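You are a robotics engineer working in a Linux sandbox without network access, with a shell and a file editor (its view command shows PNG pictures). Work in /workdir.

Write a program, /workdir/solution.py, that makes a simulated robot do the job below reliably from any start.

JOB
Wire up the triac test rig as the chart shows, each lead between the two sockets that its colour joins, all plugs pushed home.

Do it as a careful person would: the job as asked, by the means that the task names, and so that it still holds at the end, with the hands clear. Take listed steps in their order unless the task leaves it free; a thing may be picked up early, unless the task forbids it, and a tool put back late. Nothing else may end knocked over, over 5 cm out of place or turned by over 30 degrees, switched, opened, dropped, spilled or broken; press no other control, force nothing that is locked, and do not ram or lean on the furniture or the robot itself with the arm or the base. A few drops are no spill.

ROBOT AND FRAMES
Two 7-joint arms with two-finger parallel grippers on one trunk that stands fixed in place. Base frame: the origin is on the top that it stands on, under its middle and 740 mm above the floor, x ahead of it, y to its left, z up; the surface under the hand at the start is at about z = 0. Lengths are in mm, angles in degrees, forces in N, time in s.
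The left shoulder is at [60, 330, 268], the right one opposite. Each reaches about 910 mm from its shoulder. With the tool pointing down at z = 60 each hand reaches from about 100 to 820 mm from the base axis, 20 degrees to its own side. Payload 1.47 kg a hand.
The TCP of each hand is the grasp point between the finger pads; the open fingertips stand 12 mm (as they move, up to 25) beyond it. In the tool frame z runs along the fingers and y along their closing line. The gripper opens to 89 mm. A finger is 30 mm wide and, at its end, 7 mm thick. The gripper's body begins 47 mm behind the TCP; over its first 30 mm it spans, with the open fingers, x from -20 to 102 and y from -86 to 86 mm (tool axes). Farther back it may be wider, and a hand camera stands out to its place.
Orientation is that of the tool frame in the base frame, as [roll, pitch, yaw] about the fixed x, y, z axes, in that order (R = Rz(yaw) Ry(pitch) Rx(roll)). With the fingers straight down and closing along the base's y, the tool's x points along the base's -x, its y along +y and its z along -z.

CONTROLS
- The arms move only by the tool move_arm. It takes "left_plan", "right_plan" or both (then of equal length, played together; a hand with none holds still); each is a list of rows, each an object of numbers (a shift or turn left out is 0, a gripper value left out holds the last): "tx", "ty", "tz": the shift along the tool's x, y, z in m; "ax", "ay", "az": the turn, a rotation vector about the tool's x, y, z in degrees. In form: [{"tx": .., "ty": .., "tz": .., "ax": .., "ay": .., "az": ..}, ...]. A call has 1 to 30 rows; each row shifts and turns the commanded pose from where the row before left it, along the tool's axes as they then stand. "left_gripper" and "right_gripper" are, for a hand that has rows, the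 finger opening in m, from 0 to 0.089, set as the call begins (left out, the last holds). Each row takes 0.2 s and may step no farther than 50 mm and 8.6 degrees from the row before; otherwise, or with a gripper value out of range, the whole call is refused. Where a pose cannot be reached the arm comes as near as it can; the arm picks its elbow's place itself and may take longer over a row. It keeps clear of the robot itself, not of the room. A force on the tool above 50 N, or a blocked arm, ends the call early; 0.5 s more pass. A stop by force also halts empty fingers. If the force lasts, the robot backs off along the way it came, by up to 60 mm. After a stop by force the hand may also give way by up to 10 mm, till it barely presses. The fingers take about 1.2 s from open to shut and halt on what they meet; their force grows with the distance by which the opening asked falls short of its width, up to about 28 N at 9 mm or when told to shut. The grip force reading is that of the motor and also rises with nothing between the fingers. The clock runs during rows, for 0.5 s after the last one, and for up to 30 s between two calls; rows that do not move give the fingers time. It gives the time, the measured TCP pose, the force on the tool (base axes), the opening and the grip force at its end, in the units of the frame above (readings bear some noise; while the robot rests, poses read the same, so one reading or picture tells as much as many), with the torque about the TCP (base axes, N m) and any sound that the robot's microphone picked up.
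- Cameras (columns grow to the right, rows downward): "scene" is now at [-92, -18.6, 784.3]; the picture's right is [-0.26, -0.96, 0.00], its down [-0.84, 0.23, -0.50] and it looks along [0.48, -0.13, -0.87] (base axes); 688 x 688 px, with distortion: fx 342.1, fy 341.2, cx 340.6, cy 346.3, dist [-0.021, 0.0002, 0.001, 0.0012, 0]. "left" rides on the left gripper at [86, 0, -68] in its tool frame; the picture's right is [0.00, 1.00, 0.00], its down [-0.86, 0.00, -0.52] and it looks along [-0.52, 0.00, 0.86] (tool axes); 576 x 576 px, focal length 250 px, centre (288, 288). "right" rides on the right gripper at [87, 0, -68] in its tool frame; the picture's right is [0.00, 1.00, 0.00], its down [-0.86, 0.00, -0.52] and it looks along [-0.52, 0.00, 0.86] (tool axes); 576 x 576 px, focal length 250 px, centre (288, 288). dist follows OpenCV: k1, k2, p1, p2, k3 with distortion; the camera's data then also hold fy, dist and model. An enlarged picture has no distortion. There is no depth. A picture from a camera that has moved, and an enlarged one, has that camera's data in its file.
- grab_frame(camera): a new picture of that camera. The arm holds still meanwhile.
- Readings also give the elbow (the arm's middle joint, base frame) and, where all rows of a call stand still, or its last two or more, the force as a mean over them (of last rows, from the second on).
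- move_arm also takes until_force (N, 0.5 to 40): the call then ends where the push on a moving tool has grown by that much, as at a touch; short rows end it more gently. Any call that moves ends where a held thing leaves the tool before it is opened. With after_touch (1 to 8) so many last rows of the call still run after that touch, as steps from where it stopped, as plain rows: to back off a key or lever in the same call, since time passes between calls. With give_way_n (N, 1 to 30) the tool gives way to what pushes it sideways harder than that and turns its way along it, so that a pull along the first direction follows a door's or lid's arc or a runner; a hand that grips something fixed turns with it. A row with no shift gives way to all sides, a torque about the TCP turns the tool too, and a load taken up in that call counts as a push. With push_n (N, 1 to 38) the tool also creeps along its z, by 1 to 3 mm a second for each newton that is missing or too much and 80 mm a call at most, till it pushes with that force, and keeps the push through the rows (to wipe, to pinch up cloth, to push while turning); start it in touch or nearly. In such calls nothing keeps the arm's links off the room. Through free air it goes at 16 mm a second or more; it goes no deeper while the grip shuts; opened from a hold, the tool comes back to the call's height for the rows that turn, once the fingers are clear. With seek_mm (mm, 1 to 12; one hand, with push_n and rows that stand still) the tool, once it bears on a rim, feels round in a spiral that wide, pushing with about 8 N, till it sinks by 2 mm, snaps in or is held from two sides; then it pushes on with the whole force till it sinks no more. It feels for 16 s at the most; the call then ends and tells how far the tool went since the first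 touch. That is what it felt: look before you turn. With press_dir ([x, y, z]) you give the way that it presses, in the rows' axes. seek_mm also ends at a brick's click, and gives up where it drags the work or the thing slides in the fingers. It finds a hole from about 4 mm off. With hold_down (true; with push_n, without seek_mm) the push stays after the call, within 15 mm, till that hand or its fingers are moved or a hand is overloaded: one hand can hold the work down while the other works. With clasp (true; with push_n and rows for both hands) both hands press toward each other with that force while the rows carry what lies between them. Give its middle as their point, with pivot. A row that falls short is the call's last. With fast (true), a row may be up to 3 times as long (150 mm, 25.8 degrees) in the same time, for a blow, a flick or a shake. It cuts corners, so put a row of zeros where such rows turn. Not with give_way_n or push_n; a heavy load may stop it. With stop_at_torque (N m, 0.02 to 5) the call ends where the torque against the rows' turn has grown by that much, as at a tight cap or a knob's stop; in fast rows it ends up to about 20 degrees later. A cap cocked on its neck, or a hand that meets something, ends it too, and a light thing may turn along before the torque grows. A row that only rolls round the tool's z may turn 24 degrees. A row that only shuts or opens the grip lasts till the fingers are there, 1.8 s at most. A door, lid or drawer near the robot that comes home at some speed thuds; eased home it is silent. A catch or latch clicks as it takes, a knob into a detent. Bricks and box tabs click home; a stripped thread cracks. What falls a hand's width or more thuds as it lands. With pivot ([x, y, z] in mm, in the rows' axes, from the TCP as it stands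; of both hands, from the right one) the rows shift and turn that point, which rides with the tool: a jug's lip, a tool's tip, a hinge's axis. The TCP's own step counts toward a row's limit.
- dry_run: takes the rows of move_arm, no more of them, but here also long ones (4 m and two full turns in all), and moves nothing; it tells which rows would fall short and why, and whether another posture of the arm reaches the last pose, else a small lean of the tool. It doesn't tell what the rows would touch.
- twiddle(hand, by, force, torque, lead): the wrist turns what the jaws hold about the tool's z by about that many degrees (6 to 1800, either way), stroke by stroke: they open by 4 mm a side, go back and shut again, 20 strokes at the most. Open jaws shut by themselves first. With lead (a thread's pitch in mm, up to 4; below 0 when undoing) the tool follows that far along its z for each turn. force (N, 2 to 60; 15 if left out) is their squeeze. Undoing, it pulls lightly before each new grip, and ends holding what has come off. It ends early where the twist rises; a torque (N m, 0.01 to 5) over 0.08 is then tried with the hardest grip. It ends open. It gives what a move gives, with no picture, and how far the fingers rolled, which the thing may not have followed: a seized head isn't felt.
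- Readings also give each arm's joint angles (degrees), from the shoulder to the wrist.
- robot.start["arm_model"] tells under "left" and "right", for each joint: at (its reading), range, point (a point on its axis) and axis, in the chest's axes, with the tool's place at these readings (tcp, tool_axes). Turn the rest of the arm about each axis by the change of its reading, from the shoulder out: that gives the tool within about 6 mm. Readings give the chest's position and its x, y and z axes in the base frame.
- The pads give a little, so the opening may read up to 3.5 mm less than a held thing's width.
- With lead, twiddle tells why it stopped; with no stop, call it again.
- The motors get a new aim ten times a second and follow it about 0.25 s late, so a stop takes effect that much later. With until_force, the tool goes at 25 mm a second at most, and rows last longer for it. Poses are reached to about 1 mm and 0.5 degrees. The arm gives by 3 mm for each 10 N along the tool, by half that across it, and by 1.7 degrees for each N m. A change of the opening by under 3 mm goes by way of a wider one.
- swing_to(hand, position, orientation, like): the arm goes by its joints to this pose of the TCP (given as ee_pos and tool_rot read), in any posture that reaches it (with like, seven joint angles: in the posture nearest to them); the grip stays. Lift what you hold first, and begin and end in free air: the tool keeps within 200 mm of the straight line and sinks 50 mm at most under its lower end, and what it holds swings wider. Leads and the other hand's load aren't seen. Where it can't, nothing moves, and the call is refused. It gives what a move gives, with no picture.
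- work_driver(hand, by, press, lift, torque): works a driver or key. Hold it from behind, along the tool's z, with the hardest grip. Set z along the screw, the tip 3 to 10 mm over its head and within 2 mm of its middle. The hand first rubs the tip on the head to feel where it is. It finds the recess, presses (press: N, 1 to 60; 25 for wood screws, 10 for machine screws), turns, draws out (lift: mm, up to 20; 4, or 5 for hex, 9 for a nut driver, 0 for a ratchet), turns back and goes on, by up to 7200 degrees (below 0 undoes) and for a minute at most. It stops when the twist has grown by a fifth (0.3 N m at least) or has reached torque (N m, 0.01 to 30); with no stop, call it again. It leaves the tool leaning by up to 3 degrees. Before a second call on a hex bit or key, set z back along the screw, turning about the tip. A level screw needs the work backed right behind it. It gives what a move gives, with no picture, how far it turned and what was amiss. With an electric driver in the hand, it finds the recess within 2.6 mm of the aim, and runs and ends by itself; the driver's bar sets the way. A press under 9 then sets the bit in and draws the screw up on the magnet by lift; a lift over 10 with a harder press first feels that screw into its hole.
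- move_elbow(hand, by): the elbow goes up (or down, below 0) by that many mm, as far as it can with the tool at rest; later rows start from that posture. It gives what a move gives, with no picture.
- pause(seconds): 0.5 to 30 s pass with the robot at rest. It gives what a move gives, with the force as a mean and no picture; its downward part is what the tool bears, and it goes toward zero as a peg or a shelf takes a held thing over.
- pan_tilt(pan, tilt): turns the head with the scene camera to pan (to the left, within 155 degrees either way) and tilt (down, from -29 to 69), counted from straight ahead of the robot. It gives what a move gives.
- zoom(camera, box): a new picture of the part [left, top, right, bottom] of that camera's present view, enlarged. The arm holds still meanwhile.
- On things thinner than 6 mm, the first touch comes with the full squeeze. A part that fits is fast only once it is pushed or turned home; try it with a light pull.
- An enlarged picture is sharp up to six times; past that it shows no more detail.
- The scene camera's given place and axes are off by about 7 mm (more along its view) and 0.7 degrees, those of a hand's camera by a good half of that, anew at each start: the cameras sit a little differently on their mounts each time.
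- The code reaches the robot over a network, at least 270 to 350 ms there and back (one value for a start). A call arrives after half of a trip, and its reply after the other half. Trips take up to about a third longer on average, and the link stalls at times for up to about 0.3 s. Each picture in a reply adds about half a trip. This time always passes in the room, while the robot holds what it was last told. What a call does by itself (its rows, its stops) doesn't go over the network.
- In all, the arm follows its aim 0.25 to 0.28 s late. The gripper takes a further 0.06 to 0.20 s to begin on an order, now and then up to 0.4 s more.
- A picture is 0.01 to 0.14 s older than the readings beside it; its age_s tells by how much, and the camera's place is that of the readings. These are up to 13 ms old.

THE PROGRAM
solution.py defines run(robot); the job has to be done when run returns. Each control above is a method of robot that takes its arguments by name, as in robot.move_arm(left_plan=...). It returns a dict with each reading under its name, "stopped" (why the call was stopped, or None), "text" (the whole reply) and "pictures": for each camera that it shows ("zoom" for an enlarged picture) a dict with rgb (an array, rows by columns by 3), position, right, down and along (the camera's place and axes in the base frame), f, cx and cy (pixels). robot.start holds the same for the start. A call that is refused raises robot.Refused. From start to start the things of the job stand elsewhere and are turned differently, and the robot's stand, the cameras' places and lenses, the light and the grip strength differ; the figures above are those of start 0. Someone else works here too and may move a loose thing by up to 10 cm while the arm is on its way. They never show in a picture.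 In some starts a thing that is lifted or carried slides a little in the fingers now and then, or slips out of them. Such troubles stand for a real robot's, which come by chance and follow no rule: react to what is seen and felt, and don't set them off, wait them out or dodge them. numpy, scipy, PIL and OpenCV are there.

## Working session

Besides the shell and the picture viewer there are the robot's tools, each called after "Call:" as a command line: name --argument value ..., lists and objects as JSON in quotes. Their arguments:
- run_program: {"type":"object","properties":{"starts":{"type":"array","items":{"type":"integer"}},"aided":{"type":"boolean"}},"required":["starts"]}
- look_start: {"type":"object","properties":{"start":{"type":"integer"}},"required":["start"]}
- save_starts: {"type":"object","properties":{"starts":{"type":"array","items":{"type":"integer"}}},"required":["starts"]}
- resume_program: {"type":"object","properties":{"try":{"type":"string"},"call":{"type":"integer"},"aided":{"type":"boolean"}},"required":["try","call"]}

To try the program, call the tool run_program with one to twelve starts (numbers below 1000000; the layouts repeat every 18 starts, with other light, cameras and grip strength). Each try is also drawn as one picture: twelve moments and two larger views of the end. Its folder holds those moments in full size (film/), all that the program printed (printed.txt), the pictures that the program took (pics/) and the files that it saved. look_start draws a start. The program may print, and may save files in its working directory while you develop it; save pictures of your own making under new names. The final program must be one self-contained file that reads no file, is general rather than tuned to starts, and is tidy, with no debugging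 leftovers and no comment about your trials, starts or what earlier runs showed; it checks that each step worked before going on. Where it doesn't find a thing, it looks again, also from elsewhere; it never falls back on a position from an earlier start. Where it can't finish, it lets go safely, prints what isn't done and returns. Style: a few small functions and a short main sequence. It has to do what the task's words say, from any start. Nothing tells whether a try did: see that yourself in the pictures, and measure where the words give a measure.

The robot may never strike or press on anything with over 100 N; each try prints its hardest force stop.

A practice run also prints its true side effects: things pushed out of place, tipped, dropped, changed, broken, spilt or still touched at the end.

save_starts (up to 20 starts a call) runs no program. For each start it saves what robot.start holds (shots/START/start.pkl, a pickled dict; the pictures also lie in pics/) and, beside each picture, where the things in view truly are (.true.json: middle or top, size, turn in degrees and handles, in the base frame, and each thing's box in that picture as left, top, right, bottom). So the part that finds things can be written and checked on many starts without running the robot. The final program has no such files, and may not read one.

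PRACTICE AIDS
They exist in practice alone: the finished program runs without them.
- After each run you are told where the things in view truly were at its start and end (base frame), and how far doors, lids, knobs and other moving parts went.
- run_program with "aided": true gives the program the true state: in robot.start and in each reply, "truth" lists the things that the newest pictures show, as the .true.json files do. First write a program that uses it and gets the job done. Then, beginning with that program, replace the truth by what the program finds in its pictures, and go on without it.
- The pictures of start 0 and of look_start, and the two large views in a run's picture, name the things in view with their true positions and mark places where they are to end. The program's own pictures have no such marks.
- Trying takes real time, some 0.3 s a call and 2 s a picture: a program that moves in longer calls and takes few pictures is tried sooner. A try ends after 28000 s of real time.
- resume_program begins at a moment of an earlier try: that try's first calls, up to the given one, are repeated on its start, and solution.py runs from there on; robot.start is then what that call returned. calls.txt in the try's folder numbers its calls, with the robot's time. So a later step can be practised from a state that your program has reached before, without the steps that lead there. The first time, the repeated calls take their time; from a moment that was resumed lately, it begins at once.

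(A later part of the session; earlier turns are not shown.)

```bash
cd /workdir; cat src/a_geom.py src/b_arm.py src/g_pick.py
```

```text
"""Wire up the triac test rig as its chart shows. Lengths in mm, angles in degrees, forces in N."""
from collections import Counter, namedtuple
from contextlib import suppress
from functools import cached_property, partial
from itertools import cycle, islice, product
from operator import itemgetter

import cv2
import numpy as np
from scipy import ndimage
from scipy.optimize import least_squares, linear_sum_assignment
from scipy.spatial.transform import Rotation
from scipy.special import expit

X, Y, Z = np.eye(3)
DOWN = np.diag([-1.0, 1.0, -1.0])

Pose = namedtuple("Pose", "at axes")
Box = namedtuple("Box", "at axes half")
first_item = itemgetter(0)


class Setback(Exception):
    """A step did not work out; the caller makes things safe and tries again."""


# ---------------------------------------------------------------- geometry

def unit(v):
    return v / np.linalg.norm(v, axis=-1, keepdims=True)


def length(v):
    return float(np.linalg.norm(v))


def heading_of(v):
    return float(np.degrees(np.arctan2(v[1], v[0])))


def spin(vector):
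    """Rotation matrix of a rotation vector in radians."""
    return cv2.Rodrigues(np.asarray(vector, float))[0]


def turn(axis, degrees):
    return spin(axis * np.radians(degrees))


def twist(axes):
    """Rotation vector, in radians, of a rotation matrix."""
    return cv2.Rodrigues(axes)[0].ravel()


def shifted(pose, by):
    return Pose(pose.at + by, pose.axes)


def compose(frame, pose):
    """A pose given in a frame, in the axes that the frame is given in."""
    return Pose(frame.at + frame.axes @ pose.at, frame.axes @ pose.axes)


def inverse(pose):
    return Pose(-pose.at @ pose.axes, pose.axes.T)


def backed(pose, by):
    """A tool's pose drawn back along its fingers."""
    return shifted(pose, -by * pose.axes[:, 2])


def raised(pose, height):
    return shifted(pose, (height - pose.at[2]) * Z)


def orbited(pose, spot, axis, degrees):
    return compose(Pose(spot, turn(axis, degrees)), shifted(pose, -spot))


def in_step(ways, step, swing=8.0):
    """Fill in ways of equally many poses with straight lines, in equally many steps of at most step mm."""
    paths = [way[:1] for way in ways]
    for goals in list(zip(*ways))[1:]:
        moves = [(goal.at - path[-1].at, twist(path[-1].axes.T @ goal.axes)) for path, goal in zip(paths, goals)]
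        n = int(max(max(length(shift) / step, np.degrees(length(roll)) / swing) for shift, roll in moves)) + 1
        for path, (shift, roll) in zip(paths, moves):
            at, axes = path[-1]
            path += [Pose(at + shift * k / n, axes @ spin(roll * k / n)) for k in range(1, n + 1)]
    return paths


def rows_along(path):
    """The rows of move_arm that lead from each pose to the next."""
    steps = [np.r_[(b.at - a.at) @ a.axes / 1000, np.degrees(twist(a.axes.T @ b.axes))] for a, b in zip(path, path[1:])]
    return [dict(zip(("tx", "ty", "tz", "ax", "ay", "az"), step.tolist())) for step in steps]


def gaps(points, boxes):
    """Signed distance of each point to the nearest box."""
    nearest = np.full(points.shape[:-1], 1e4)
    for box in boxes:
        d = np.abs((points - box.at) @ box.axes) - box.half
        nearest = np.minimum(nearest, np.linalg.norm(np.maximum(d, 0), axis=-1) + np.minimum(d.max(-1), 0))
    return nearest


# ---------------------------------------------------------------- the robot's body

# The right arm with all joints at zero, from its shoulder; the left arm is its mirror image.
SHOULDER = np.array([60.0, -330.0, 268.0])
JOINTS = np.array([[0, 0, 0], [0, 0, 0], [0, 0, 293], [52.5, 0, 293], [-25, 0, 635.5], [-25, 0, 635.5],
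                   [-101, 0, 732.5]])
TCP = Pose(np.array([-101, 0, 882.3]), np.diag([-1.0, -1.0, 1.0]))
LOW = np.array([-172, -110, -172, 45, -172, -90, -172])
HIGH = np.array([172, 112, 172, 172, 172, 170, 172])
# Balls that cover the arm: link, x, y, z, radius.
ARM_BALLS = np.array([
    [0, 0, 0, -10, 66], [1, 0, 52, 0, 60], [1, 0, 50, 70, 58], [1, 0, 15, 140, 56], [2, 5, 0, 215, 56],
    [2, 52, -20, 293, 58], [3, 52, 15, 293, 56], [3, 52, -78, 293, 62], [3, 25, -75, 350, 54],
    [3, -20, -55, 395, 52], [3, -25, 10, 395, 54], [3, -25, -5, 465, 48], [4, -25, -8, 530, 48],
    [4, -25, -40, 585, 48], [4, -25, -45, 635, 47], [5, -25, 10, 635, 48], [5, -95, 0, 625, 50],
    [5, -101, 0, 680, 48], [6, -101, 0, 735, 44]], float)
FOREARM = 12


def hand_balls(opening):
    """Balls that cover the hand, in tool axes: x, y, z, radius."""
    balls = [(90, 0, -82, 25), (60, 0, -105, 14), (-43, 0, -92, 18), (-43, 0, -110, 18)]
    balls += [(5, y, z, 28) for y in (-27, 0, 27) for z in (-73, -105)]
    balls += [(x, y, -56, 11) for x in (-13, 23) for y in (-44, -22, 0, 22, 44)]
    for s in (-1, 1):
        y = opening / 2
        balls += [(x, s * (y + 3.5), z, 4) for x in (-11.5, 0, 11.5) for z in (22, 13)]
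        balls += [(x, s * (y + 6), z, 7) for x in (-8.5, 8.5) for z in (4, -8)]
        balls += [(0, s * (y + dy), z, 15) for dy, z in ((10, -22), (25, -33), (38, -44))]
    return np.array(balls, float)


def apart(balls, others):
    """Least gap between two sets of balls, posture by posture."""
    d = np.linalg.norm(balls[:, :, None, :3] - others[:, None, :, :3], axis=-1)
    return (d - balls[:, :, None, 3] - others[:, None, :, 3]).min()


COLUMN = np.array([(60, -330, z, 62) for z in (20, 80, 140, 200)], float)
POLE = [Box(np.array([-70.0, 0, 430]), turn(Y, -10.5), np.array([22, 22, 360])),
        Box(np.array([0.0, 0, 65]), np.eye(3), np.array([52, 40, 70]))]
CAMERA = np.array([86.0, 0, -68])
CAMERA_AXES = np.array([[0, 1, 0], [-0.857, 0, -0.516], [-0.516, 0, 0.857]])
OPEN = 26.0
REST = {"left": np.array([5.0, -25, 0, 100, 0, 105, -150]), "right": np.array([-45.0, -22, 32, 55, 12, 115, 150])}


class Arm:
    """One arm: its model, its readings and its moves."""

    def __init__(self, cell, side):
        self.cell, self.side = cell, side
        self.mirror = np.array([1, 1 if side == "right" else -1, 1])
        self.joint_axes = [Y if i % 2 else Z * self.mirror[1] for i in range(7)]
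        self.camera_fix, self.white = np.zeros(6), 1.0
        self.outward = 75 if side == "left" else 285  # the heading toward the arm's own side of the rig
        self.hold = None    # the tool's pose in the frame of the plug that it holds
        self.ready = False  # whether that hold will do for plugging in

    def read(self, name):
        return np.array(self.cell.reply[f"{self.side}_{name}"], float)

    @property
    def pose(self):
        return Pose(self.read("ee_pos"), Rotation.from_euler("xyz", self.read("tool_rot"), True).as_matrix())

    @property
    def height(self):
        return self.read("ee_pos")[2]

    @property
    def joints(self):
        return self.read("joint angles")

    @property
    def other(self):
        return self.cell.right if self is self.cell.left else self.cell.left

    @property
    def plug(self):
        return compose(self.pose, inverse(self.hold))

    def carrying(self, *plugs):
        """The tool's poses that put the held plug in these poses."""
        return [compose(plug, self.hold) for plug in plugs]

    def links(self, q):
        """Origin and axes of each link, and the tool's pose."""
        at, axes, frames = SHOULDER * self.mirror, np.eye(3), []
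        for point, axis, angle in zip(JOINTS, self.joint_axes, q):
            turned = axes @ turn(axis, angle)
            at, axes = at + (axes - turned) @ point, turned
            frames.append(Pose(at, axes))
        return frames, Pose(at + axes @ TCP.at, axes @ TCP.axes)

    def jacobian(self, frames, tool):
        axes = np.array([f.axes @ a for f, a in zip(frames, self.joint_axes)])
        levers = np.array([tool.at - f.at - f.axes @ p for f, p in zip(frames, JOINTS)]) / 1000
        return np.c_[np.cross(axes, levers), axes].T

    def solve(self, q, goal, rounds=6):
        """The posture that takes the tool to goal with the least joint motion from q, or None."""
        for _ in range(rounds):
            frames, tool = self.links(q)
            miss = np.r_[(goal.at - tool.at) / 1000, twist(goal.axes @ tool.axes.T)]
            if length(miss) < 1e-3:
                return q
            jac = self.jacobian(frames, tool)
            step = jac.T @ np.linalg.solve(jac @ jac.T + 1e-4 * np.eye(6), miss)
            q = q + np.degrees(step) * min(1.0, 0.5 / np.abs(step).max())
        return None

    def balls(self, q, opening):
        """The balls of arm and hand in a posture, in the base frame."""
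        frames, tool = self.links(q)
        arm = [frames[int(b[0])].at + frames[int(b[0])].axes @ (b[1:4] * self.mirror) for b in ARM_BALLS]
        hand = hand_balls(opening)
        return np.c_[np.r_[arm, tool.at + hand[:, :3] @ tool.axes.T], np.r_[ARM_BALLS[:, 4], hand[:, 3]]]

    def room(self, postures, opening=OPEN, beside=None):
        """The least spare room in these postures, with the other arm as it stands or in the postures beside."""
        if any(q is None or (q < LOW).any() or (q > HIGH).any() for q in postures + (beside or [])):
            return -1e3
        other = self.other
        balls = np.array([self.balls(q, opening) for q in postures])
        bodies = np.array([np.r_[other.balls(q, OPEN), COLUMN * np.r_[other.mirror, 1]] for q in beside or [other.joints]])
        own = np.concatenate([balls[:, :5], np.tile(COLUMN * np.r_[self.mirror, 1], (len(balls), 1, 1))], 1)
        spare = gaps(balls[..., :3], self.cell.obstacles()) - balls[..., 3]
        return min(spare[:, :len(ARM_BALLS)].min() - 8, apart(balls, bodies) - 20,
                   apart(balls[:, FOREARM:], own) - 15, 35 if spare.min() > 0 else spare.min())

    def follow(self, q, path):
        """The postures that the arm will pass through from q along a path; None from where it falls short."""
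        postures = []
        for goal in path:
            reached = None if q is None else self.solve(q, goal)
            q = reached if reached is not None and np.abs(reached - q).max() < 22 else None
            postures.append(q)
        return postures

    def swivels(self):
        """Chains of postures that move the elbow and leave the tool where it is, the shortest first."""
        yield [self.joints]
        idle = np.linalg.svd(self.jacobian(*self.links(self.joints)))[2][-1]
        chains = [([self.joints], 30 * idle), ([self.joints], -30 * idle)]
        for chain, step in chains:
            q = self.solve(chain[-1] + step, self.pose)
            if len(chain) < 5 and self.room([q]) > 0:
                chains.append((chain + [q], 30 * unit(q - chain[-1])))
                yield chain + [q]

    def track(self, path, opening, beside):
        """How to move the elbow so that the tool can follow a path, and the postures on that path; or None."""
        for chain in self.swivels():
            postures = self.follow(chain[-1], path[1:])
            if self.room(postures, opening, beside) > 0:
                return chain[1:], postures
        return None

    def can_go(self, way):
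        """Whether the tool could go this way if the other arm were out of it."""
        return bool(self.track(*in_step([[self.pose] + way], 25), OPEN - 2, [REST[self.other.side]]))

    def postures(self, goal):
        """Postures that reach goal with room to spare, the most comfortable first."""
        reach = (goal.at - 250 * goal.axes[:, 2]) * self.mirror - SHOULDER
        upright = turn(Z, heading_of(reach)) @ turn(Y, length(reach[:2]) / 8 - 50)
        found = []
        for swivel in (1, -12, 12, -24, 24, -40, 40):
            shoulder = Rotation.from_matrix(turn(unit(reach), swivel) @ upright).as_euler("ZYZ", True)
            q = np.r_[shoulder if abs(shoulder[2]) < 90 else shoulder * [1, -1, 1] + [180, 0, 180], 105, 0, 70, 0]
            rest = self.links(q)[1].axes.T @ goal.axes
            q[6] = self.mirror[1] * np.degrees(np.arctan2(rest[1, 0] - rest[0, 1], rest[0, 0] + rest[1, 1]))
            q = self.solve(q, goal, 30)
            if q is not None:
                q = (q + 180) % 360 - 180
                room = self.room([q])
                if room > 0:
                    found.append((0.8 * abs(q[2]) + abs(q[4]) / 2 + 3 * max(abs(q[6]) - 150, 0) - 4 * min(room, 15), q))
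        return [q for _, q in sorted(found, key=first_item)]

    def entries(self, way, opening=OPEN):
        """The postures at the first of these poses from which the arm can go on through the others."""
        path, = in_step([way], 25)
        return (q for q in self.postures(way[0])
                if self.room(self.follow(q, path), opening) > 0 and any(self.routes([q])))

    def can_swing(self, start, goal):
        return self.room(list(np.linspace(start, goal, 14)[1:])) > min(0, self.room([start]) - 1)

    def routes(self, postures, detours=()):
        """Ways to swing to one of the postures: straight there or, with an empty hand, by way of rest or a detour."""
        for vias, q in product([[]] if self.hold else [[], [REST[self.side]], *detours], postures):
            stops = [self.joints, *vias, q]
            if all(map(self.can_swing, stops, stops[1:])):
                yield stops[1:]

    def swing(self, postures, detours=()):
        """Go by the joints to the first of the postures that can be reached."""
        if not any(all(map(self.swing_to, stops)) for stops in self.routes(postures, detours)):
            raise Setback(f"the {self.side} arm finds no way")

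    def swing_to(self, q):
        return np.abs(q - self.joints).max() < 2 or self.take_posture(self.links(q)[1], q)

    def take_posture(self, goal, q):
        angles = Rotation.from_matrix(goal.axes).as_euler("xyz", True)
        with suppress(Setback):
            return not self.cell.call("swing_to", hand=self.side, position=goal.at.tolist(),
                                      orientation=angles.tolist(), like=q.tolist())["stopped"]
        return False

    def relax(self):
        """After a push or a pull: let later moves start from where the tool is, not from where it was aiming."""
        self.take_posture(self.pose, self.joints)

    def rest(self):
        guesses = (self.joints + REST[self.side]) / 2 + self.cell.chance.normal(0, 30, (120, 7))
        self.swing([REST[self.side]], [[q] for q in guesses if self.links(q)[1].at[2] > 300])

    def reach(self, goals):
        """Swing to the first of the tool's poses that can be reached, if possible with the wrist far from its stop."""
        cramped = []
        for postures in map(self.postures, goals):
            cramped += [q for q in postures if abs(q[6]) >= 155]
            with suppress(Setback):
                return self.swing([q for q in postures if abs(q[6]) < 155])
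        return self.swing(cramped)

    def play(self, rows, **options):
        return self.cell.play({self: rows}, **options)

    def move(self, *way, **options):
        return self.cell.move({self: list(way)}, **options)

    def press(self, rows, force, **options):
        self.play([{}] * rows, push_n=force, press_dir=(-Z @ self.pose.axes).tolist(), **options)
        self.relax()

    def grip(self, opening):
        self.play([{}], **{f"{self.side}_gripper": opening / 1000})

    def holds(self):
        return 1.5 < self.read("opening") < 30 and self.read("gripper_force") > 10

    def holds_square(self):
        return self.holds() and 10.5 < self.read("opening") < 13

    def snap(self, spot, half):
        """A picture from the hand's camera, enlarged to half mm round a spot."""
        self.play([{}])
        at, axes = self.pose
        eye = dict(zip(("right", "down", "along"), CAMERA_AXES @ axes.T), position=at + axes @ CAMERA,
                   f=250.0, cx=288, cy=288)
        picture = self.cell.zoom(self.side, View(eye, self.camera_fix), 576, spot, half)
        return View(picture, self.camera_fix, white=self.white)


def looking(spot, distance, yaws=(0, 30, -30, 60), leans=(0, 15, -15, 30), tilt=0):
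    """Poses of the tool that have the spot in the middle of the camera's free view."""
    for lean, yaw in product(leans, yaws):
        axes = turn(Z, yaw) @ turn(Y, lean) @ turn(X, tilt) @ DOWN
        yield Pose(spot - axes @ (CAMERA + distance * np.array([-0.17, 0, 0.98])), axes)


# ---------------------------------------------------------------- picking a lead up

Pick = namedtuple("Pick", "plug hold opening")
LUMP, SHOVE = 18.0, 36.0
CLEAR, HIGH_UP = 385.0, 530.0  # tool heights at which a lead's free end clears the table, and all that stands on it
# Ways to take a lying plug, each with its cost.
SKEWS = {0: 0, 20: 20, -20: 20, 35: 40, -35: 40}
LEANS = {0: 0, 25: 4, -20: 6, 45: 10, 58: 14}
SHIFTS = {0: 0, -9: 8, 8: 8, -18: 24}
OPENINGS = {OPEN: 0, 19.0: 12}


def steep_hold(skew, lean, flip, shift, lift):
    """The tool's pose in a lying plug's frame, leaning toward the cable, with the pads lift above the plug's bed."""
    axes = turn(Z, skew) @ turn(Y, -lean) @ turn(Z, 180 + flip) @ DOWN
    tips = np.array([shift, 0, lift - 6 + 15 * abs(np.sin(np.radians(lean)))])
    return Pose(tips - 25.5 * axes[:, 2], axes)


def lumps_but(cell, plug):
    """A function that tells how far points are from what covers the table, leaving out cables and this plug."""
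    covered = cell.covered & (gaps(FLOOR, [Box(plug.at * [1, 1, 0], plug.axes, np.array([22, 10, 30]))]) > 0)
    lumps = cv2.morphologyEx(covered.astype(np.uint8), cv2.MORPH_OPEN, disc(5))
    distances = cv2.distanceTransform(1 - lumps, cv2.DIST_L2, 5) * CELL

    def gap(points):
        level = ndimage.map_coordinates(distances, ((FLOOR[0, 0] - points)[:, :2] / CELL).T, order=1)
        return np.hypot(level, np.maximum(points[:, 2] - LUMP, 0))

    return gap


def hand_room(tool, opening, gap):
    """The hand's least distance from something; gap tells the distance of points from that."""
    balls = hand_balls(opening)
    return (gap(tool.at + balls[:, :3] @ tool.axes.T) - balls[:, 3]).min()


def grasps(cell, plug):
    """For each way to turn the hand, the best hold on a plug, with its cost.

    Touching loose things costs much. A leaning hold is weaker, which counts where the cable has to be pulled free."""
    fixed, lumps = partial(gaps, boxes=cell.obstacles()), lumps_but(cell, plug.pose)
    for skew, lean, flip in product(SKEWS, LEANS, (0, 180)):
        choices = []
        for shift, opening in product(SHIFTS, OPENINGS):
            hold = steep_hold(skew, lean, flip, shift, 4.5 if plug.crowding > 0.02 else 2.0)
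            tool, wide = compose(plug.pose, hold), opening + 0.4 * abs(skew) * (1 + abs(shift) / 20)
            if hand_room(tool, wide, fixed) > 0:
                overlap = max(-hand_room(tool, wide, lumps), -hand_room(tool, 10, lumps), 0)
                cost = SHIFTS[shift] + OPENINGS[opening] + 100 * bool(overlap) + 20 * overlap + cell.whim()
                cost += SKEWS[skew] + LEANS[lean] * (3 - 2 * plug.exposure) + 30 * plug.crowding
                choices.append((cost, Pick(plug.pose, hold, wide)))
        yield from sorted(choices, key=first_item)[:1]


def hoisting(tool):
    """Straight up till the lead hangs free, then higher and toward the middle."""
    inward = (MEETING - tool.at) * [0.3, 0.3, 0]
    return [raised(tool, max(CLEAR, tool.at[2])), raised(shifted(tool, inward), HIGH_UP)]


def approach(arm, choices):
    """Bring the hand to just before the cheapest pick that it can reach and hoist, and give that pick; or None."""
    arm.other.rest()
    for _, pick in sorted(choices, key=first_item):
        grasp = compose(pick.plug, pick.hold)
        way = [shifted(backed(grasp, 90), 70 * Z), backed(grasp, 90), grasp, *hoisting(grasp)]
        for q in arm.entries(way, pick.opening):
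            arm.grip(pick.opening)
            arm.swing([q])
            arm.move(way[1])
            return pick
    return None


def take(arm, colour, pick):
    """Check from close by that the plug still lies there, and grip it."""
    outline = Outline([arm.snap(pick.plug.at, 50)], colour, pick.plug)
    fit = outline.fit(outline.fit(pick.plug, "xyh", 1.0).pose, "xyh")
    if outline.match(fit)[0] < 0.66:
        raise Setback("the plug is no longer where it was seen")
    grasp = compose(fit.pose, pick.hold)
    arm.move(backed(grasp, 22))
    if not arm.move(grasp, until_force=5):
        arm.move(backed(arm.pose, 1.5))
    if length(arm.pose.at - grasp.at) > 7:
        raise Setback("the fingers met something on their way to the plug")
    arm.grip(0)
    if not arm.holds() or arm.read("opening") > 19:
        raise Setback("the fingers closed on nothing, or on more than the plug")
    arm.hold, arm.ready = pick.hold, False


def shoves(cell, plug):
    """Ways to set the shut fingers on one side of a plug's top, each costed by the room on that side."""
    fixed, lumps = partial(gaps, boxes=cell.obstacles()), lumps_but(cell, plug)
    for side, flip, (lean, shift) in product((Y, -Y), (0, 180), ((0, 4), (25, 16))):
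        hold = shifted(steep_hold(0, lean, flip, shift, 12), 4 * side)
        tools = [compose(plug, shifted(hold, aside * side)) for aside in (0, 12, 24, SHOVE)]
        room = min(hand_room(tool, 0, lumps) for tool in tools[1:])
        if room > -3 and min(hand_room(tool, 0, fixed) for tool in tools) > 0:
            yield LEANS[lean] - 5 * min(room, 8) + cell.whim(), Pick(plug, hold, 0.0)


def shove(cell, plugs):
    """Drag one of the plugs, which cannot be taken as they lie, toward bare table under the fingertips."""
    for arm in cell.nearer_first(plugs[0].pose.at):
        if pick := approach(arm, [choice for plug in plugs for choice in shoves(cell, plug.pose)]):
            top = compose(pick.plug, pick.hold)
            arm.move(backed(top, 22))
            arm.move(shifted(top, -6 * Z), step=4, until_force=3)
            start, aside = shifted(arm.pose, -1.5 * Z), np.sign(pick.hold.at[1]) * SHOVE * pick.plug.axes[:, 1]
            arm.move(start, shifted(start, aside), step=5, until_force=10)
            return arm.move(shifted(arm.pose, 15 * Z), backed(arm.pose, 90), step=10)


def drawback(arm, plug, plugs, slack_side):
    """What speaks against beginning with this plug: its cable lies under another, or the slack would fall amiss.

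    A lead keeps its bend, so the plug that is taken first decides which way the bend faces on the rig."""
    bend = sum((other.pose.at - plug.pose.at) @ plug.pose.axes[:, 1] for other in plugs)
    amiss = bend * arm.mirror[1] * slack_side > 0
    return 70 * (max(other.exposure for other in plugs) - plug.exposure) + amiss * (100 if slack_side > 0 else 18)


def pick_up(cell, colour):
    """Find the lead and take it by one of its plugs; if neither can be taken, shove one clear for the next try."""
    rest(cell)
    track_rig(cell)
    seen = []
    for found in filter(None, search(cell, colour)):
        seen += found
        plugs = [plug for plug in found if plug.clear]
        holds = [(cost, plug, pick) for plug in plugs for cost, pick in grasps(cell, plug)]
        for worst, arm in product((100, 180), cell.nearer_first(found[0].pose.at)):
            choices = [(cost + drawback(arm, plug, plugs, cell.slack_side(colour)), pick) for cost, plug, pick in holds]
            if pick := approach(arm, [choice for choice in choices if choice[0] < worst]):
                return take(arm, colour, pick)
    if seen:
        shove(cell, seen)
    raise Setback("no plug is to be seen that a hand can take")


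def let_go(cell, arms, opening):
    cell.play({arm: [{}] for arm in arms}, **{f"{arm.side}_gripper": opening / 1000 for arm in arms})
    for arm in arms:
        arm.hold, arm.ready = None, False


def hoist(cell, arm):
    """Lift the lead clear of everything; if it is caught somewhere, put it back."""
    start = arm.pose
    if not arm.move(*hoisting(start), until_force=20):
        if arm.holds() and start.at[2] < PANEL:
            arm.move(raised(start, min(arm.height, CLEAR)), shifted(start, 8 * Z), step=20)
            let_go(cell, [arm], OPEN)
        raise Setback("the lead is caught or has slipped")
```

```bash
cd /workdir; cat src/h_catch.py src/h_plug.py src/i_main.py
```

```text
# ---------------------------------------------------------------- passing the lead from hand to hand

# A plug that lies on the table cannot be held so that it can be plugged in; one that hangs from the other hand can.
UPRIGHT_AXES = turn(Y, -53) @ turn(Z, 180) @ DOWN
UPRIGHT = Pose(np.array([6.0, 0, 4]) - UPRIGHT_AXES @ [15, 0, 25.5], UPRIGHT_AXES)
WIDE = 36.0
HANG_LEAN = 10.0
MEETING = np.array([400.0, -15, 220])  # where the lead's free plug is to hang


def dip_of(arm, lean):
    """How steeply the held plug points down when the tool leans back from it by an angle."""
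    return np.degrees(np.arcsin(arm.hold.axes[0, 2])) + lean


def on_own_side(arm, spot, out, up, lean):
    """The held plug's pose, out from a spot toward the arm's side and up, pointing that way; the tool leans out."""
    return plug_pose(spot + turn(Z, arm.outward) @ [out, 0, up], arm.outward, dip_of(arm, lean))


def hanger(arm):
    """The held plug's pose in which the other plug hangs at the meeting place."""
    at, axes = on_own_side(arm, MEETING, 58, 294, HANG_LEAN)
    return Pose(at + 52 * axes[2, 0] * Z, axes)


def free_end(arm):
    """Where the other plug of the lead hangs."""
    at, axes = arm.plug
    return at - 58 * unit(axes[:, 0] * [1, 1, 0]) - (294 + 52 * axes[2, 0]) * Z


def hang(cell, arm):
    """Bring the lead to hang at the meeting place; after a setback, turned some other way."""
    if (np.abs(free_end(arm) - MEETING) < [60, 60, 12]).all() and not cell.setbacks:
        return
    arm.other.rest()
    if arm.height < CLEAR:
        hoist(cell, arm)
    angles = sorted((0, 30, -30, 60, -60), key=lambda angle: abs(angle) / 10 + cell.whim())
    arm.reach(arm.carrying(*[orbited(hanger(arm), MEETING, Z, angle) for angle in angles]))


def facing(spot, heading, back):
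    """The tool's pose, some way back from holding a plug that hangs at a spot."""
    return backed(compose(plug_pose(spot, heading, 90), UPRIGHT), back)


def look_from(cell, arm, spot, headings, back, half):
    for heading in headings:
        goal = facing(spot, arm.outward + heading, back)
        if cell.make_room({arm: [goal]}, WIDE):
            arm.move(goal)
            return arm.snap(spot, half)
    raise Setback("the hand cannot get round the hanging plug")


def fit_hanging(views, colour, plug, rolls=(0,)):
    """The pose of the hanging plug that fits the views near a first guess."""
    outline = Outline(views, colour, plug, 5)
    fits = [outline.fit(Pose(plug.at, plug.axes @ turn(X, roll)), "xyzrdh") for roll in rolls]
    fit = min(fits, key=lambda fit: fit.cost)
    shares = outline.match(fit)
    if shares[-1] < 0.55 or sorted(shares)[1] < 0.68:
        raise Setback("the plug is not seen to hang still")
    return fit.pose


def see_hanging(cell, arm, colour, spot):
    """The pose of the plug that hangs near a spot, and the three views that tell it."""
    arm.reach([facing(spot, arm.outward, 160)])
    views = [arm.snap(spot, 115), look_from(cell, arm, spot, (32, 22, 14), 150, 115)]
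    hints = plug_spots(views[0], colour, plug_pose(spot, arm.outward, 90), 100, 72, 0.45)[:6]
    plugs = [rough_plug(views, colour, hint, range(-90, 90, 3), "xyzdh") for hint in hints]
    merits = [(min(Outline(views, colour, plug).match(Fit(plug, 0, 0))) - length(plug.at - spot) / 400, plug)
              for plug in plugs if (np.abs(plug.at - spot) < [110, 110, 75]).all()]
    merit, plug = max(merits, key=first_item, default=(0, None))
    if merit < 0.25:
        raise Setback("no plug is seen hanging")
    views.append(look_from(cell, arm, plug.at, (-32, -22, -14), 90, 50))
    return fit_hanging(views, colour, plug, (0, 30, -30)), views


def awkwardness(arm, plug):
    """How ill a side of the hanging plug suits the hand: by the way it faces, and by the cable's nearness."""
    cable = Box(plug.at - plug.axes[:, 0] * [10, 10, 0] + 150 * Z, np.eye(3), np.array([2, 2, 90]))
    room = hand_room(compose(plug, UPRIGHT), WIDE, partial(gaps, boxes=[cable]))
    toward = plug.axes[:, 2] @ turn(Z, arm.outward) @ X
    return 3 * max(14 - room, 0) + 20 * (1 - toward) if room > -2 and toward > 0.3 else np.inf


def closing_in(arm, plug):
    grasp = compose(plug, UPRIGHT)
    return [facing(plug.at, arm.outward, 100), backed(grasp, 80), grasp]


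def recentred(pose, plug, angle, part=1.0):
    """Where a pose gets to when the lead is turned about its hanging plug and that is brought to the meeting place."""
    return pose if angle is None else shifted(orbited(pose, plug.at, Z, angle * part), (MEETING - plug.at) * part)


def plan_catch(cell, arm, plug, angles):
    """By which of the angles the other hand has to turn the lead (None: leave it), and the side to take then."""
    holder, choices = arm.other, []
    for angle, roll in product(angles, range(0, 360, 90)):
        side = recentred(Pose(plug.at, plug.axes @ turn(X, roll)), plug, angle)
        choices.append((awkwardness(arm, side) + (0 if angle is None else 20 + abs(angle) / 10), angle, side))
    for cost, angle, side in sorted(choices, key=first_item):
        turning = [recentred(holder.pose, plug, angle, part) for part in (0.5, 1, 1)]
        if cost < np.inf and cell.make_room({holder: turning, arm: closing_in(arm, side)}, WIDE):
            return angle, side
    raise Setback("the plug hangs turned out of the hand's reach")


def close_on(cell, arm, colour, plug):
    """With the fingers round the plug: see how it hangs between them now, and grip it."""
    view = arm.snap(plug.at, 30)
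    view.on_hand = False
    outline = Outline([view], colour, plug, 6)
    fit = outline.fit(plug, "xyz")
    along, across, nearer = (fit.pose.at - plug.at) @ plug.axes
    pushed = -nearer - 2.2 if nearer < -9 else 0.0
    if outline.match(fit)[0] < 0.6 or max(abs(along), abs(across)) > 8 or pushed > 16:
        raise Setback("the plug is not between the fingers")
    arm.move(shifted(arm.pose, plug.axes @ [along + 0.45 * pushed, across, 0]))
    arm.grip(0)
    arm.hold = shifted(UPRIGHT, np.array([0.45, 0, 1]) * pushed)
    arm.ready = arm.holds_square() and pushed < 9
    if not arm.ready:
        if arm.other.ready:
            let_go(cell, [arm], WIDE)
        raise Setback("the plug does not sit square in the fingers")


def catch(cell, arm, colour):
    """Take the plug that hangs from the other hand, square on two of its sides."""
    holder = arm.other
    hang(cell, holder)
    arm.grip(WIDE)
    plug, views = see_hanging(cell, arm, colour, free_end(holder))
    angle, side = plan_catch(cell, arm, plug, [None, *range(-90, 91, 30)])
    if angle is not None:
        arm.move(facing(MEETING, arm.outward, 160))
        holder.move(*[recentred(holder.pose, plug, angle, part) for part in (0.5, 1)])
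        plug, views = see_hanging(cell, arm, colour, MEETING)
        _, side = plan_catch(cell, arm, plug, [None])
    arm.move(*closing_in(arm, side)[:2])
    plug = fit_hanging(views + [arm.snap(side.at, 45)], colour, side)
    grasp = compose(plug, UPRIGHT)
    arm.move(backed(grasp, 25), grasp, step=20)
    close_on(cell, arm, colour, plug)


def hand_over(cell, arm):
    """With both plugs held: let this arm's plug down while the other goes up, and leave it hanging."""
    other = arm.other
    for out, angle, lean in product((0, 25), (0, 35, -35), (30, 16, 45)):
        level = max(np.cos(np.radians(dip_of(arm, lean))), 0)
        stops = (130, 150), (10 + 70 * level, 25 + 45 * level + out)
        down = [on_own_side(arm, MEETING, aside + out, up, lean) for aside, up in stops]
        ways = {arm: arm.carrying(*[orbited(plug, plug.at, Z, angle) for plug in down]),
                other: other.carrying(on_own_side(other, MEETING, 70, 130, 15), hanger(other))}
        if cell.make_room(ways):
            cell.move(ways, step=25)
            let_go(cell, [arm], WIDE)
            return arm.move(backed(arm.pose, 90), step=20)
    let_go(cell, [min(cell.arms, key=lambda hand: hand.height)], WIDE)
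    raise Setback("the hands find no way to change places")


def lay_down(cell, arm):
    """Lay the lead that the arm holds on the barest strip of table to the left of the rig."""
    hang(cell, arm)
    lanes = [np.array([330, cell.rig.at[1] + aside, 0]) for aside in (190, 220, 250, 280)]
    lanes.sort(key=lambda lane: cell.covered[(np.abs(FLOOR - lane) < [150, 35, 9]).all(-1)].sum())
    for lane, lean in product(lanes, (6, 25)):
        way = arm.carrying(*[on_own_side(arm, lane + x * X, 0, z, lean) for x, z in ((70, 500), (70, 300), (-80, 45))])
        if cell.make_room({arm: way}):
            return arm.move(*way, until_force=8)
    raise Setback("the hand finds no way down to the table")


# ---------------------------------------------------------------- plugging in

SLANTS = (10, 0, 20, -10, 30, -20)
NARROW = 24.0
ABOVE = 245.0  # a tool height that is clear of the loops of the leads that are plugged in
PIN = 15.7     # how far above home a plug stands while its pin touches the panel
LANDINGS = 7 * Y, -13 * Y, 13 * Z, 13 * Y, -13 * Z  # where, in the plug's axes, the pin first touches down


def in_socket(number, heading):
    """The pose, on the rig, of a plug that is home."""
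    return plug_pose(SOCKETS[number] + SHOULDER_X * Z, heading, 90)


def hand_heading(arm, slant):
    """The heading from a plug toward the hand that holds it: to the arm's own side, turned to the front by slant."""
    return (90 + slant) * -arm.mirror[1]


def rise(cell, arms):
    """Take hands straight up, slowly. One that a cable holds back dips, steps aside and tries again."""
    starts = {arm: arm.pose for arm in arms}
    if cell.move({arm: [raised(arm.pose, ABOVE)] for arm in arms}, step=2.5, until_force=3):
        return
    for arm in arms:
        for force, aside in zip((3, 3, 3, 4, 6, 10, 20), cycle((0, 90, -90))):
            if arm.move(raised(arm.pose, ABOVE), step=2.5, until_force=force):
                break
            arm.move(raised(arm.pose, max(starts[arm].at[2], arm.height - 15)), step=8)
            arm.move(shifted(arm.pose, turn(Z, arm.outward + aside) @ [25, 0, 0]), step=3, until_force=force)


def seats(cell, arm, number, toward):
    """The poses of a plug in a socket that leave the arm's hand room, the best first."""
    slants = sorted(SLANTS, key=lambda slant: 3 * SLANTS.index(slant) + cell.whim())
    plugs = [compose(cell.rig, in_socket(number, hand_heading(arm, slant * toward))) for slant in slants]
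    fixed = partial(gaps, boxes=cell.obstacles())
    return [plug for plug in plugs if hand_room(*arm.carrying(plug), NARROW, fixed) > 0.5]


def lowering(cell, seat, bow):
    """A plug's way to just over its socket. Its tail leans to the back at first, so that the slack falls there."""
    back, left, _ = cell.rig.axes.T
    return [shifted(orbited(seat, seat.at, left, bow * part), up * Z + bow / 5 * part * back)
            for part, up in ((1, 160), (1, 115), (0.3, 60), (0, 26))]


def ways_down(cell, arm, colour, bow):
    """Seats that the arm can get to, each with the tool's way: high over the rig and well to its side, down, and up."""
    numbers, toward = cell.wiring[colour], cell.slack_side(colour)
    apart = SOCKETS[numbers].mean(0) + [0, -105 * arm.mirror[1], 215]
    for seat in seats(cell, arm, numbers[arm is cell.right], toward):
        for slant in (-22, -8, 8):
            spread = compose(cell.rig, plug_pose(apart, hand_heading(arm, slant * toward), 90))
            way = arm.carrying(spread, *lowering(cell, seat, bow), seat)
            if arm.can_go(way + [raised(way[-1], ABOVE)]):
                yield seat, way
                break


def plan_lowering(cell, colour):
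    """Each plug's seat, and each tool's way to it."""
    for bow in (50, 30, 0) if cell.slack_side(colour) > 0 else (0,):
        for pair in product(*[islice(ways_down(cell, arm, colour, bow), 2) for arm in cell.arms]):
            ways = {arm: way for arm, (_, way) in zip(cell.arms, pair)}
            if cell.make_room(ways, NARROW):
                return [seat for seat, _ in pair], ways
    cell.arms[cell.setbacks % 2].ready = False
    raise Setback("the hands find no way to the sockets")


def over(arm, seat, height, aside=np.zeros(3)):
    """The tool's pose that has the held plug at a height above its seat, and to one side."""
    return compose(shifted(seat, height * Z + seat.axes @ aside), arm.hold)


def standing(arm, seat):
    return arm.plug.at[2] - seat.at[2]


def touch_down(arm, seat, aside):
    """Learn how far the pin stands out by touching the panel with it; from far aside, sweep cables off the socket."""
    arm.move(over(arm, seat, PIN + 9, aside))
    arm.move(over(arm, seat, PIN - 14, aside), step=4, until_force=3)
    arm.hold = shifted(arm.hold, (PIN - standing(arm, seat)) * X)
    if length(aside) > 10:
        arm.move(*[over(arm, seat, PIN + 1.2, part * aside) for part in (1, -0.85)], step=3, until_force=4)
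    arm.move(shifted(arm.pose, 3 * Z), over(arm, seat, PIN + 3))


def pull_up(arm):
    arm.move(shifted(arm.pose, 26 * Z), step=4, give_way_n=2, until_force=30)
    arm.relax()


def push_home(cell, arm, seat):
    """Push a plug into its socket, and tell whether it has snapped in and sits down on the panel.

    The push is only just firm enough, so that a cable caught under the plug still holds it up."""
    for aside in LANDINGS:
        if not arm.holds_square():
            break
        touch_down(arm, seat, aside)
        latched = cell.latched
        arm.move(over(arm, seat, -2), step=4, until_force=3)
        if standing(arm, seat) > PIN - 1.7:
            arm.press(2, 9, seek_mm=8)
        arm.press(8, 16, give_way_n=2)
        if standing(arm, seat) > 3:
            arm.press(8, 22, give_way_n=2)
        if cell.latched > latched and -2 < standing(arm, seat) < 0.6:
            return True
        pull_up(arm)
    return False


def draw_out(cell, arms):
    for arm in arms:
        pull_up(arm)
    rise(cell, arms)


def plug_in(cell, colour):
    """Push both plugs home; the hands let go only when both are."""
    pair, ways = plan_lowering(cell, colour)
    cell.move({arm: way[:1] for arm, way in ways.items()}, step=25)
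    if track_rig(cell):
        raise Setback("the rig has moved")
    try:
        if not cell.move({arm: way[1:-1] for arm, way in ways.items()}, step=10, until_force=6):
            raise Setback("the hands meet something on their way down")
        for arm, seat in zip(cell.arms, pair):
            arm.ready = push_home(cell, arm, seat)
            if not arm.ready:
                raise Setback("a plug does not go home")
    except Setback:
        draw_out(cell, [arm for arm in cell.arms if arm.holds()])
        raise
    for number, seat in zip(cell.wiring[colour], pair):
        cell.plugged[number] = compose(inverse(cell.rig), seat)
    let_go(cell, cell.arms, NARROW)
    rise(cell, cell.arms)


def withdraw(cell, arm):
    """Open a hand and take it away from the table, the rig or the hanging lead."""
    with suppress(Setback):
        let_go(cell, [arm], max(NARROW if arm.height < 150 else WIDE, arm.read("opening") + 10 * arm.holds()))
        if arm.height < 150:
            rise(cell, [arm])
        elif length(arm.pose.at - MEETING) < 130:
            arm.move(backed(arm.pose, 90), step=20)


# ---------------------------------------------------------------- checking and mending

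HIGH_HOLD = shifted(UPRIGHT, -4 * X)


def grip_standing(cell, arm, number):
    """Come down on a socket that is taken to have a plug in it, close the fingers and tell whether it has."""
    plug = compose(cell.rig, cell.plugged[number])
    arm.other.rest()
    arm.grip(NARROW)
    for angle in sorted((0, 15, -15, 90, -90), key=lambda angle: abs(angle) / 8 + cell.whim()):
        grasp = orbited(compose(plug, HIGH_HOLD), plug.at, Z, angle)
        postures = list(arm.entries([raised(grasp, ABOVE + 20), grasp], NARROW))
        if postures:
            break
    arm.swing(postures)
    arm.move(grasp, step=4, until_force=5)
    if length(arm.pose.at - grasp.at) > 8:
        raise Setback("the fingers met something on their way to the plug")
    arm.grip(0)
    return arm.read("opening") > 9


def press_again(cell, arm, number):
    """Press on the plug in a socket; false if the fingers find that there is none."""
    there = True
    with suppress(Setback):
        there = grip_standing(cell, arm, number)
        if there:
            arm.press(8, 22, give_way_n=2)
    withdraw(cell, arm)
    return there


def unplug(cell, colour):
    """Take a lead that has come out at one end by its other end, to begin anew."""
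    arm, number = next(pair for pair in zip(cell.arms, cell.wiring[colour]) if pair[1] in cell.plugged)
    there = grip_standing(cell, arm, number)
    del cell.plugged[number]
    if not there:
        raise Setback("the fingers closed on nothing")
    arm.hold, arm.ready = HIGH_HOLD, False
    draw_out(cell, [arm])


def views_of_rig(cell):
    """Slanting views of the rig from its front left and its front right."""
    rest(cell)
    track_rig(cell)
    views, spot = [], cell.rig.at + 15 * Z
    for arm, yaws in zip(cell.arms, ((-30, -15, 0), (30, 15, 0))):
        with suppress(Setback):
            arm.reach(looking(spot, 310, yaws, (-35, -25, -15)))
            views.append(arm.snap(spot, 120))
            arm.rest()
    return views


def presence(views, colour, spot):
    """How well the best of the views shows a plug of that colour standing on a spot."""
    patches = [sheet(spot + 10 * Z, Z, unit(np.cross(spot - view.at, Z)), (8, 3), 1.0) for view in views]
    return max(view.like(colour, patch).mean() for view, patch in zip(views, patches))


def check_plugs(cell):
    """A plug that is not seen, when one was heard to come out, is out; on one of these signs alone it is felt for."""
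    views = views_of_rig(cell)
    plugs = [(presence(views, colour, cell.on_rig(SOCKETS[number])), arm, number) for colour in COLOURS
             for arm, number in zip(cell.arms, cell.wiring[colour]) if number in cell.plugged]
    for seen, arm, number in sorted(plugs, key=first_item):
        signs = seen < 0.15, cell.latched < len(cell.plugged)
        if all(signs) or (any(signs) and not press_again(cell, arm, number)):
            del cell.plugged[number]
    if cell.latched < len(cell.plugged):
        print("A plug was heard to come out, but none is found loose.")
    cell.latched = len(cell.plugged)


# ---------------------------------------------------------------- the job

TROUBLES = Setback, ValueError, ArithmeticError, cv2.error
TRIES, TURNS = 7, 4  # setbacks before a lead is laid aside; times that a lead is taken in hand
PATIENCE = 3200.0    # the time after which no new try is begun


def survey(cell):
    """Learn where the wall, the rig, the chart and the leads are, and adjust the hands' cameras."""
    first = cell.robot.start["pictures"]["right"]
    cell.wall = find_wall(View(first)) + 10
    let_go(cell, cell.arms, OPEN)
    for _ in range(3):
        rest(cell)
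        find_rig_and_chart(cell)
        adjust_camera(cell, cell.left)
        for spot in stations(cell)[3:6]:
            glance(cell, spot)
        adjust_camera(cell, cell.right)
        cell.wall = find_wall(View(first, cell.right.camera_fix)) + 4
        glance(cell, stations(cell)[0])
        if not track_rig(cell):
            return


def advance(cell, colour):
    """Take the step that is next for a lead, going by how its ends are held."""
    holding = sorted((arm for arm in cell.arms if arm.hold), key=lambda arm: -arm.height)
    unready = [arm for arm in holding if not (arm.ready and arm.holds_square())]
    if not all(arm.holds() for arm in holding):
        raise Setback("a plug has slipped out of the fingers")
    if len(holding) == 1:
        catch(cell, holding[0].other, colour)
    elif unready:
        hand_over(cell, unready[0])
    elif holding:
        plug_in(cell, colour)
    elif len(cell.empty(colour)) == 2:
        pick_up(cell, colour)
    else:
        unplug(cell, colour)


def put_aside(cell):
    """Leave both hands empty, with the lead on the table."""
    for arm in sorted(cell.arms, key=lambda arm: arm.height):
        if arm.hold and not arm.other.hold:
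            with suppress(Setback):
                lay_down(cell, arm)
        withdraw(cell, arm)


def wire_lead(cell, colour):
    """Work on a lead till it is plugged in; after too many setbacks, put it aside."""
    for cell.setbacks in range(TRIES):
        if cell.reply["time_s"] > PATIENCE:
            break
        try:
            while cell.empty(colour):
                advance(cell, colour)
            return
        except TROUBLES as why:
            print(f"The {colour} lead: {why}.")
            for arm in cell.arms:
                if not (arm.hold and arm.holds()):
                    withdraw(cell, arm)
    put_aside(cell)


def lead_order(cell):
    """By the right-hand socket, the back row first: so the fewest cables are in the hands' way."""
    return sorted(cell.wiring, key=lambda colour: cell.wiring[colour][1])


def wire_all(cell):
    """Wire lead after lead; one that has failed twice waits for the others. Check at the end, and on any doubt."""
    turns = Counter()
    while cell.reply["time_s"] < PATIENCE:
        todo = [colour for colour in lead_order(cell) if cell.empty(colour) and turns[colour] < TURNS]
        if not todo:
            return
        colour = min(todo, key=lambda colour: turns[colour] // 2)
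        turns[colour] += 1
        wire_lead(cell, colour)
        if len(cell.plugged) == len(SOCKETS) or len(cell.plugged) > cell.latched:
            with suppress(*TROUBLES):
                check_plugs(cell)


def run(robot):
    cell = Cell(robot)
    try:
        survey(cell)
        wire_all(cell)
        rest(cell)
    except TROUBLES as why:
        print(f"Giving up: {why}.")
    undone = [colour for colour in COLOURS if not cell.wiring or cell.empty(colour)]
    print(f"Not done: the {', '.join(undone)} lead." if undone else "All leads are plugged in.")
```

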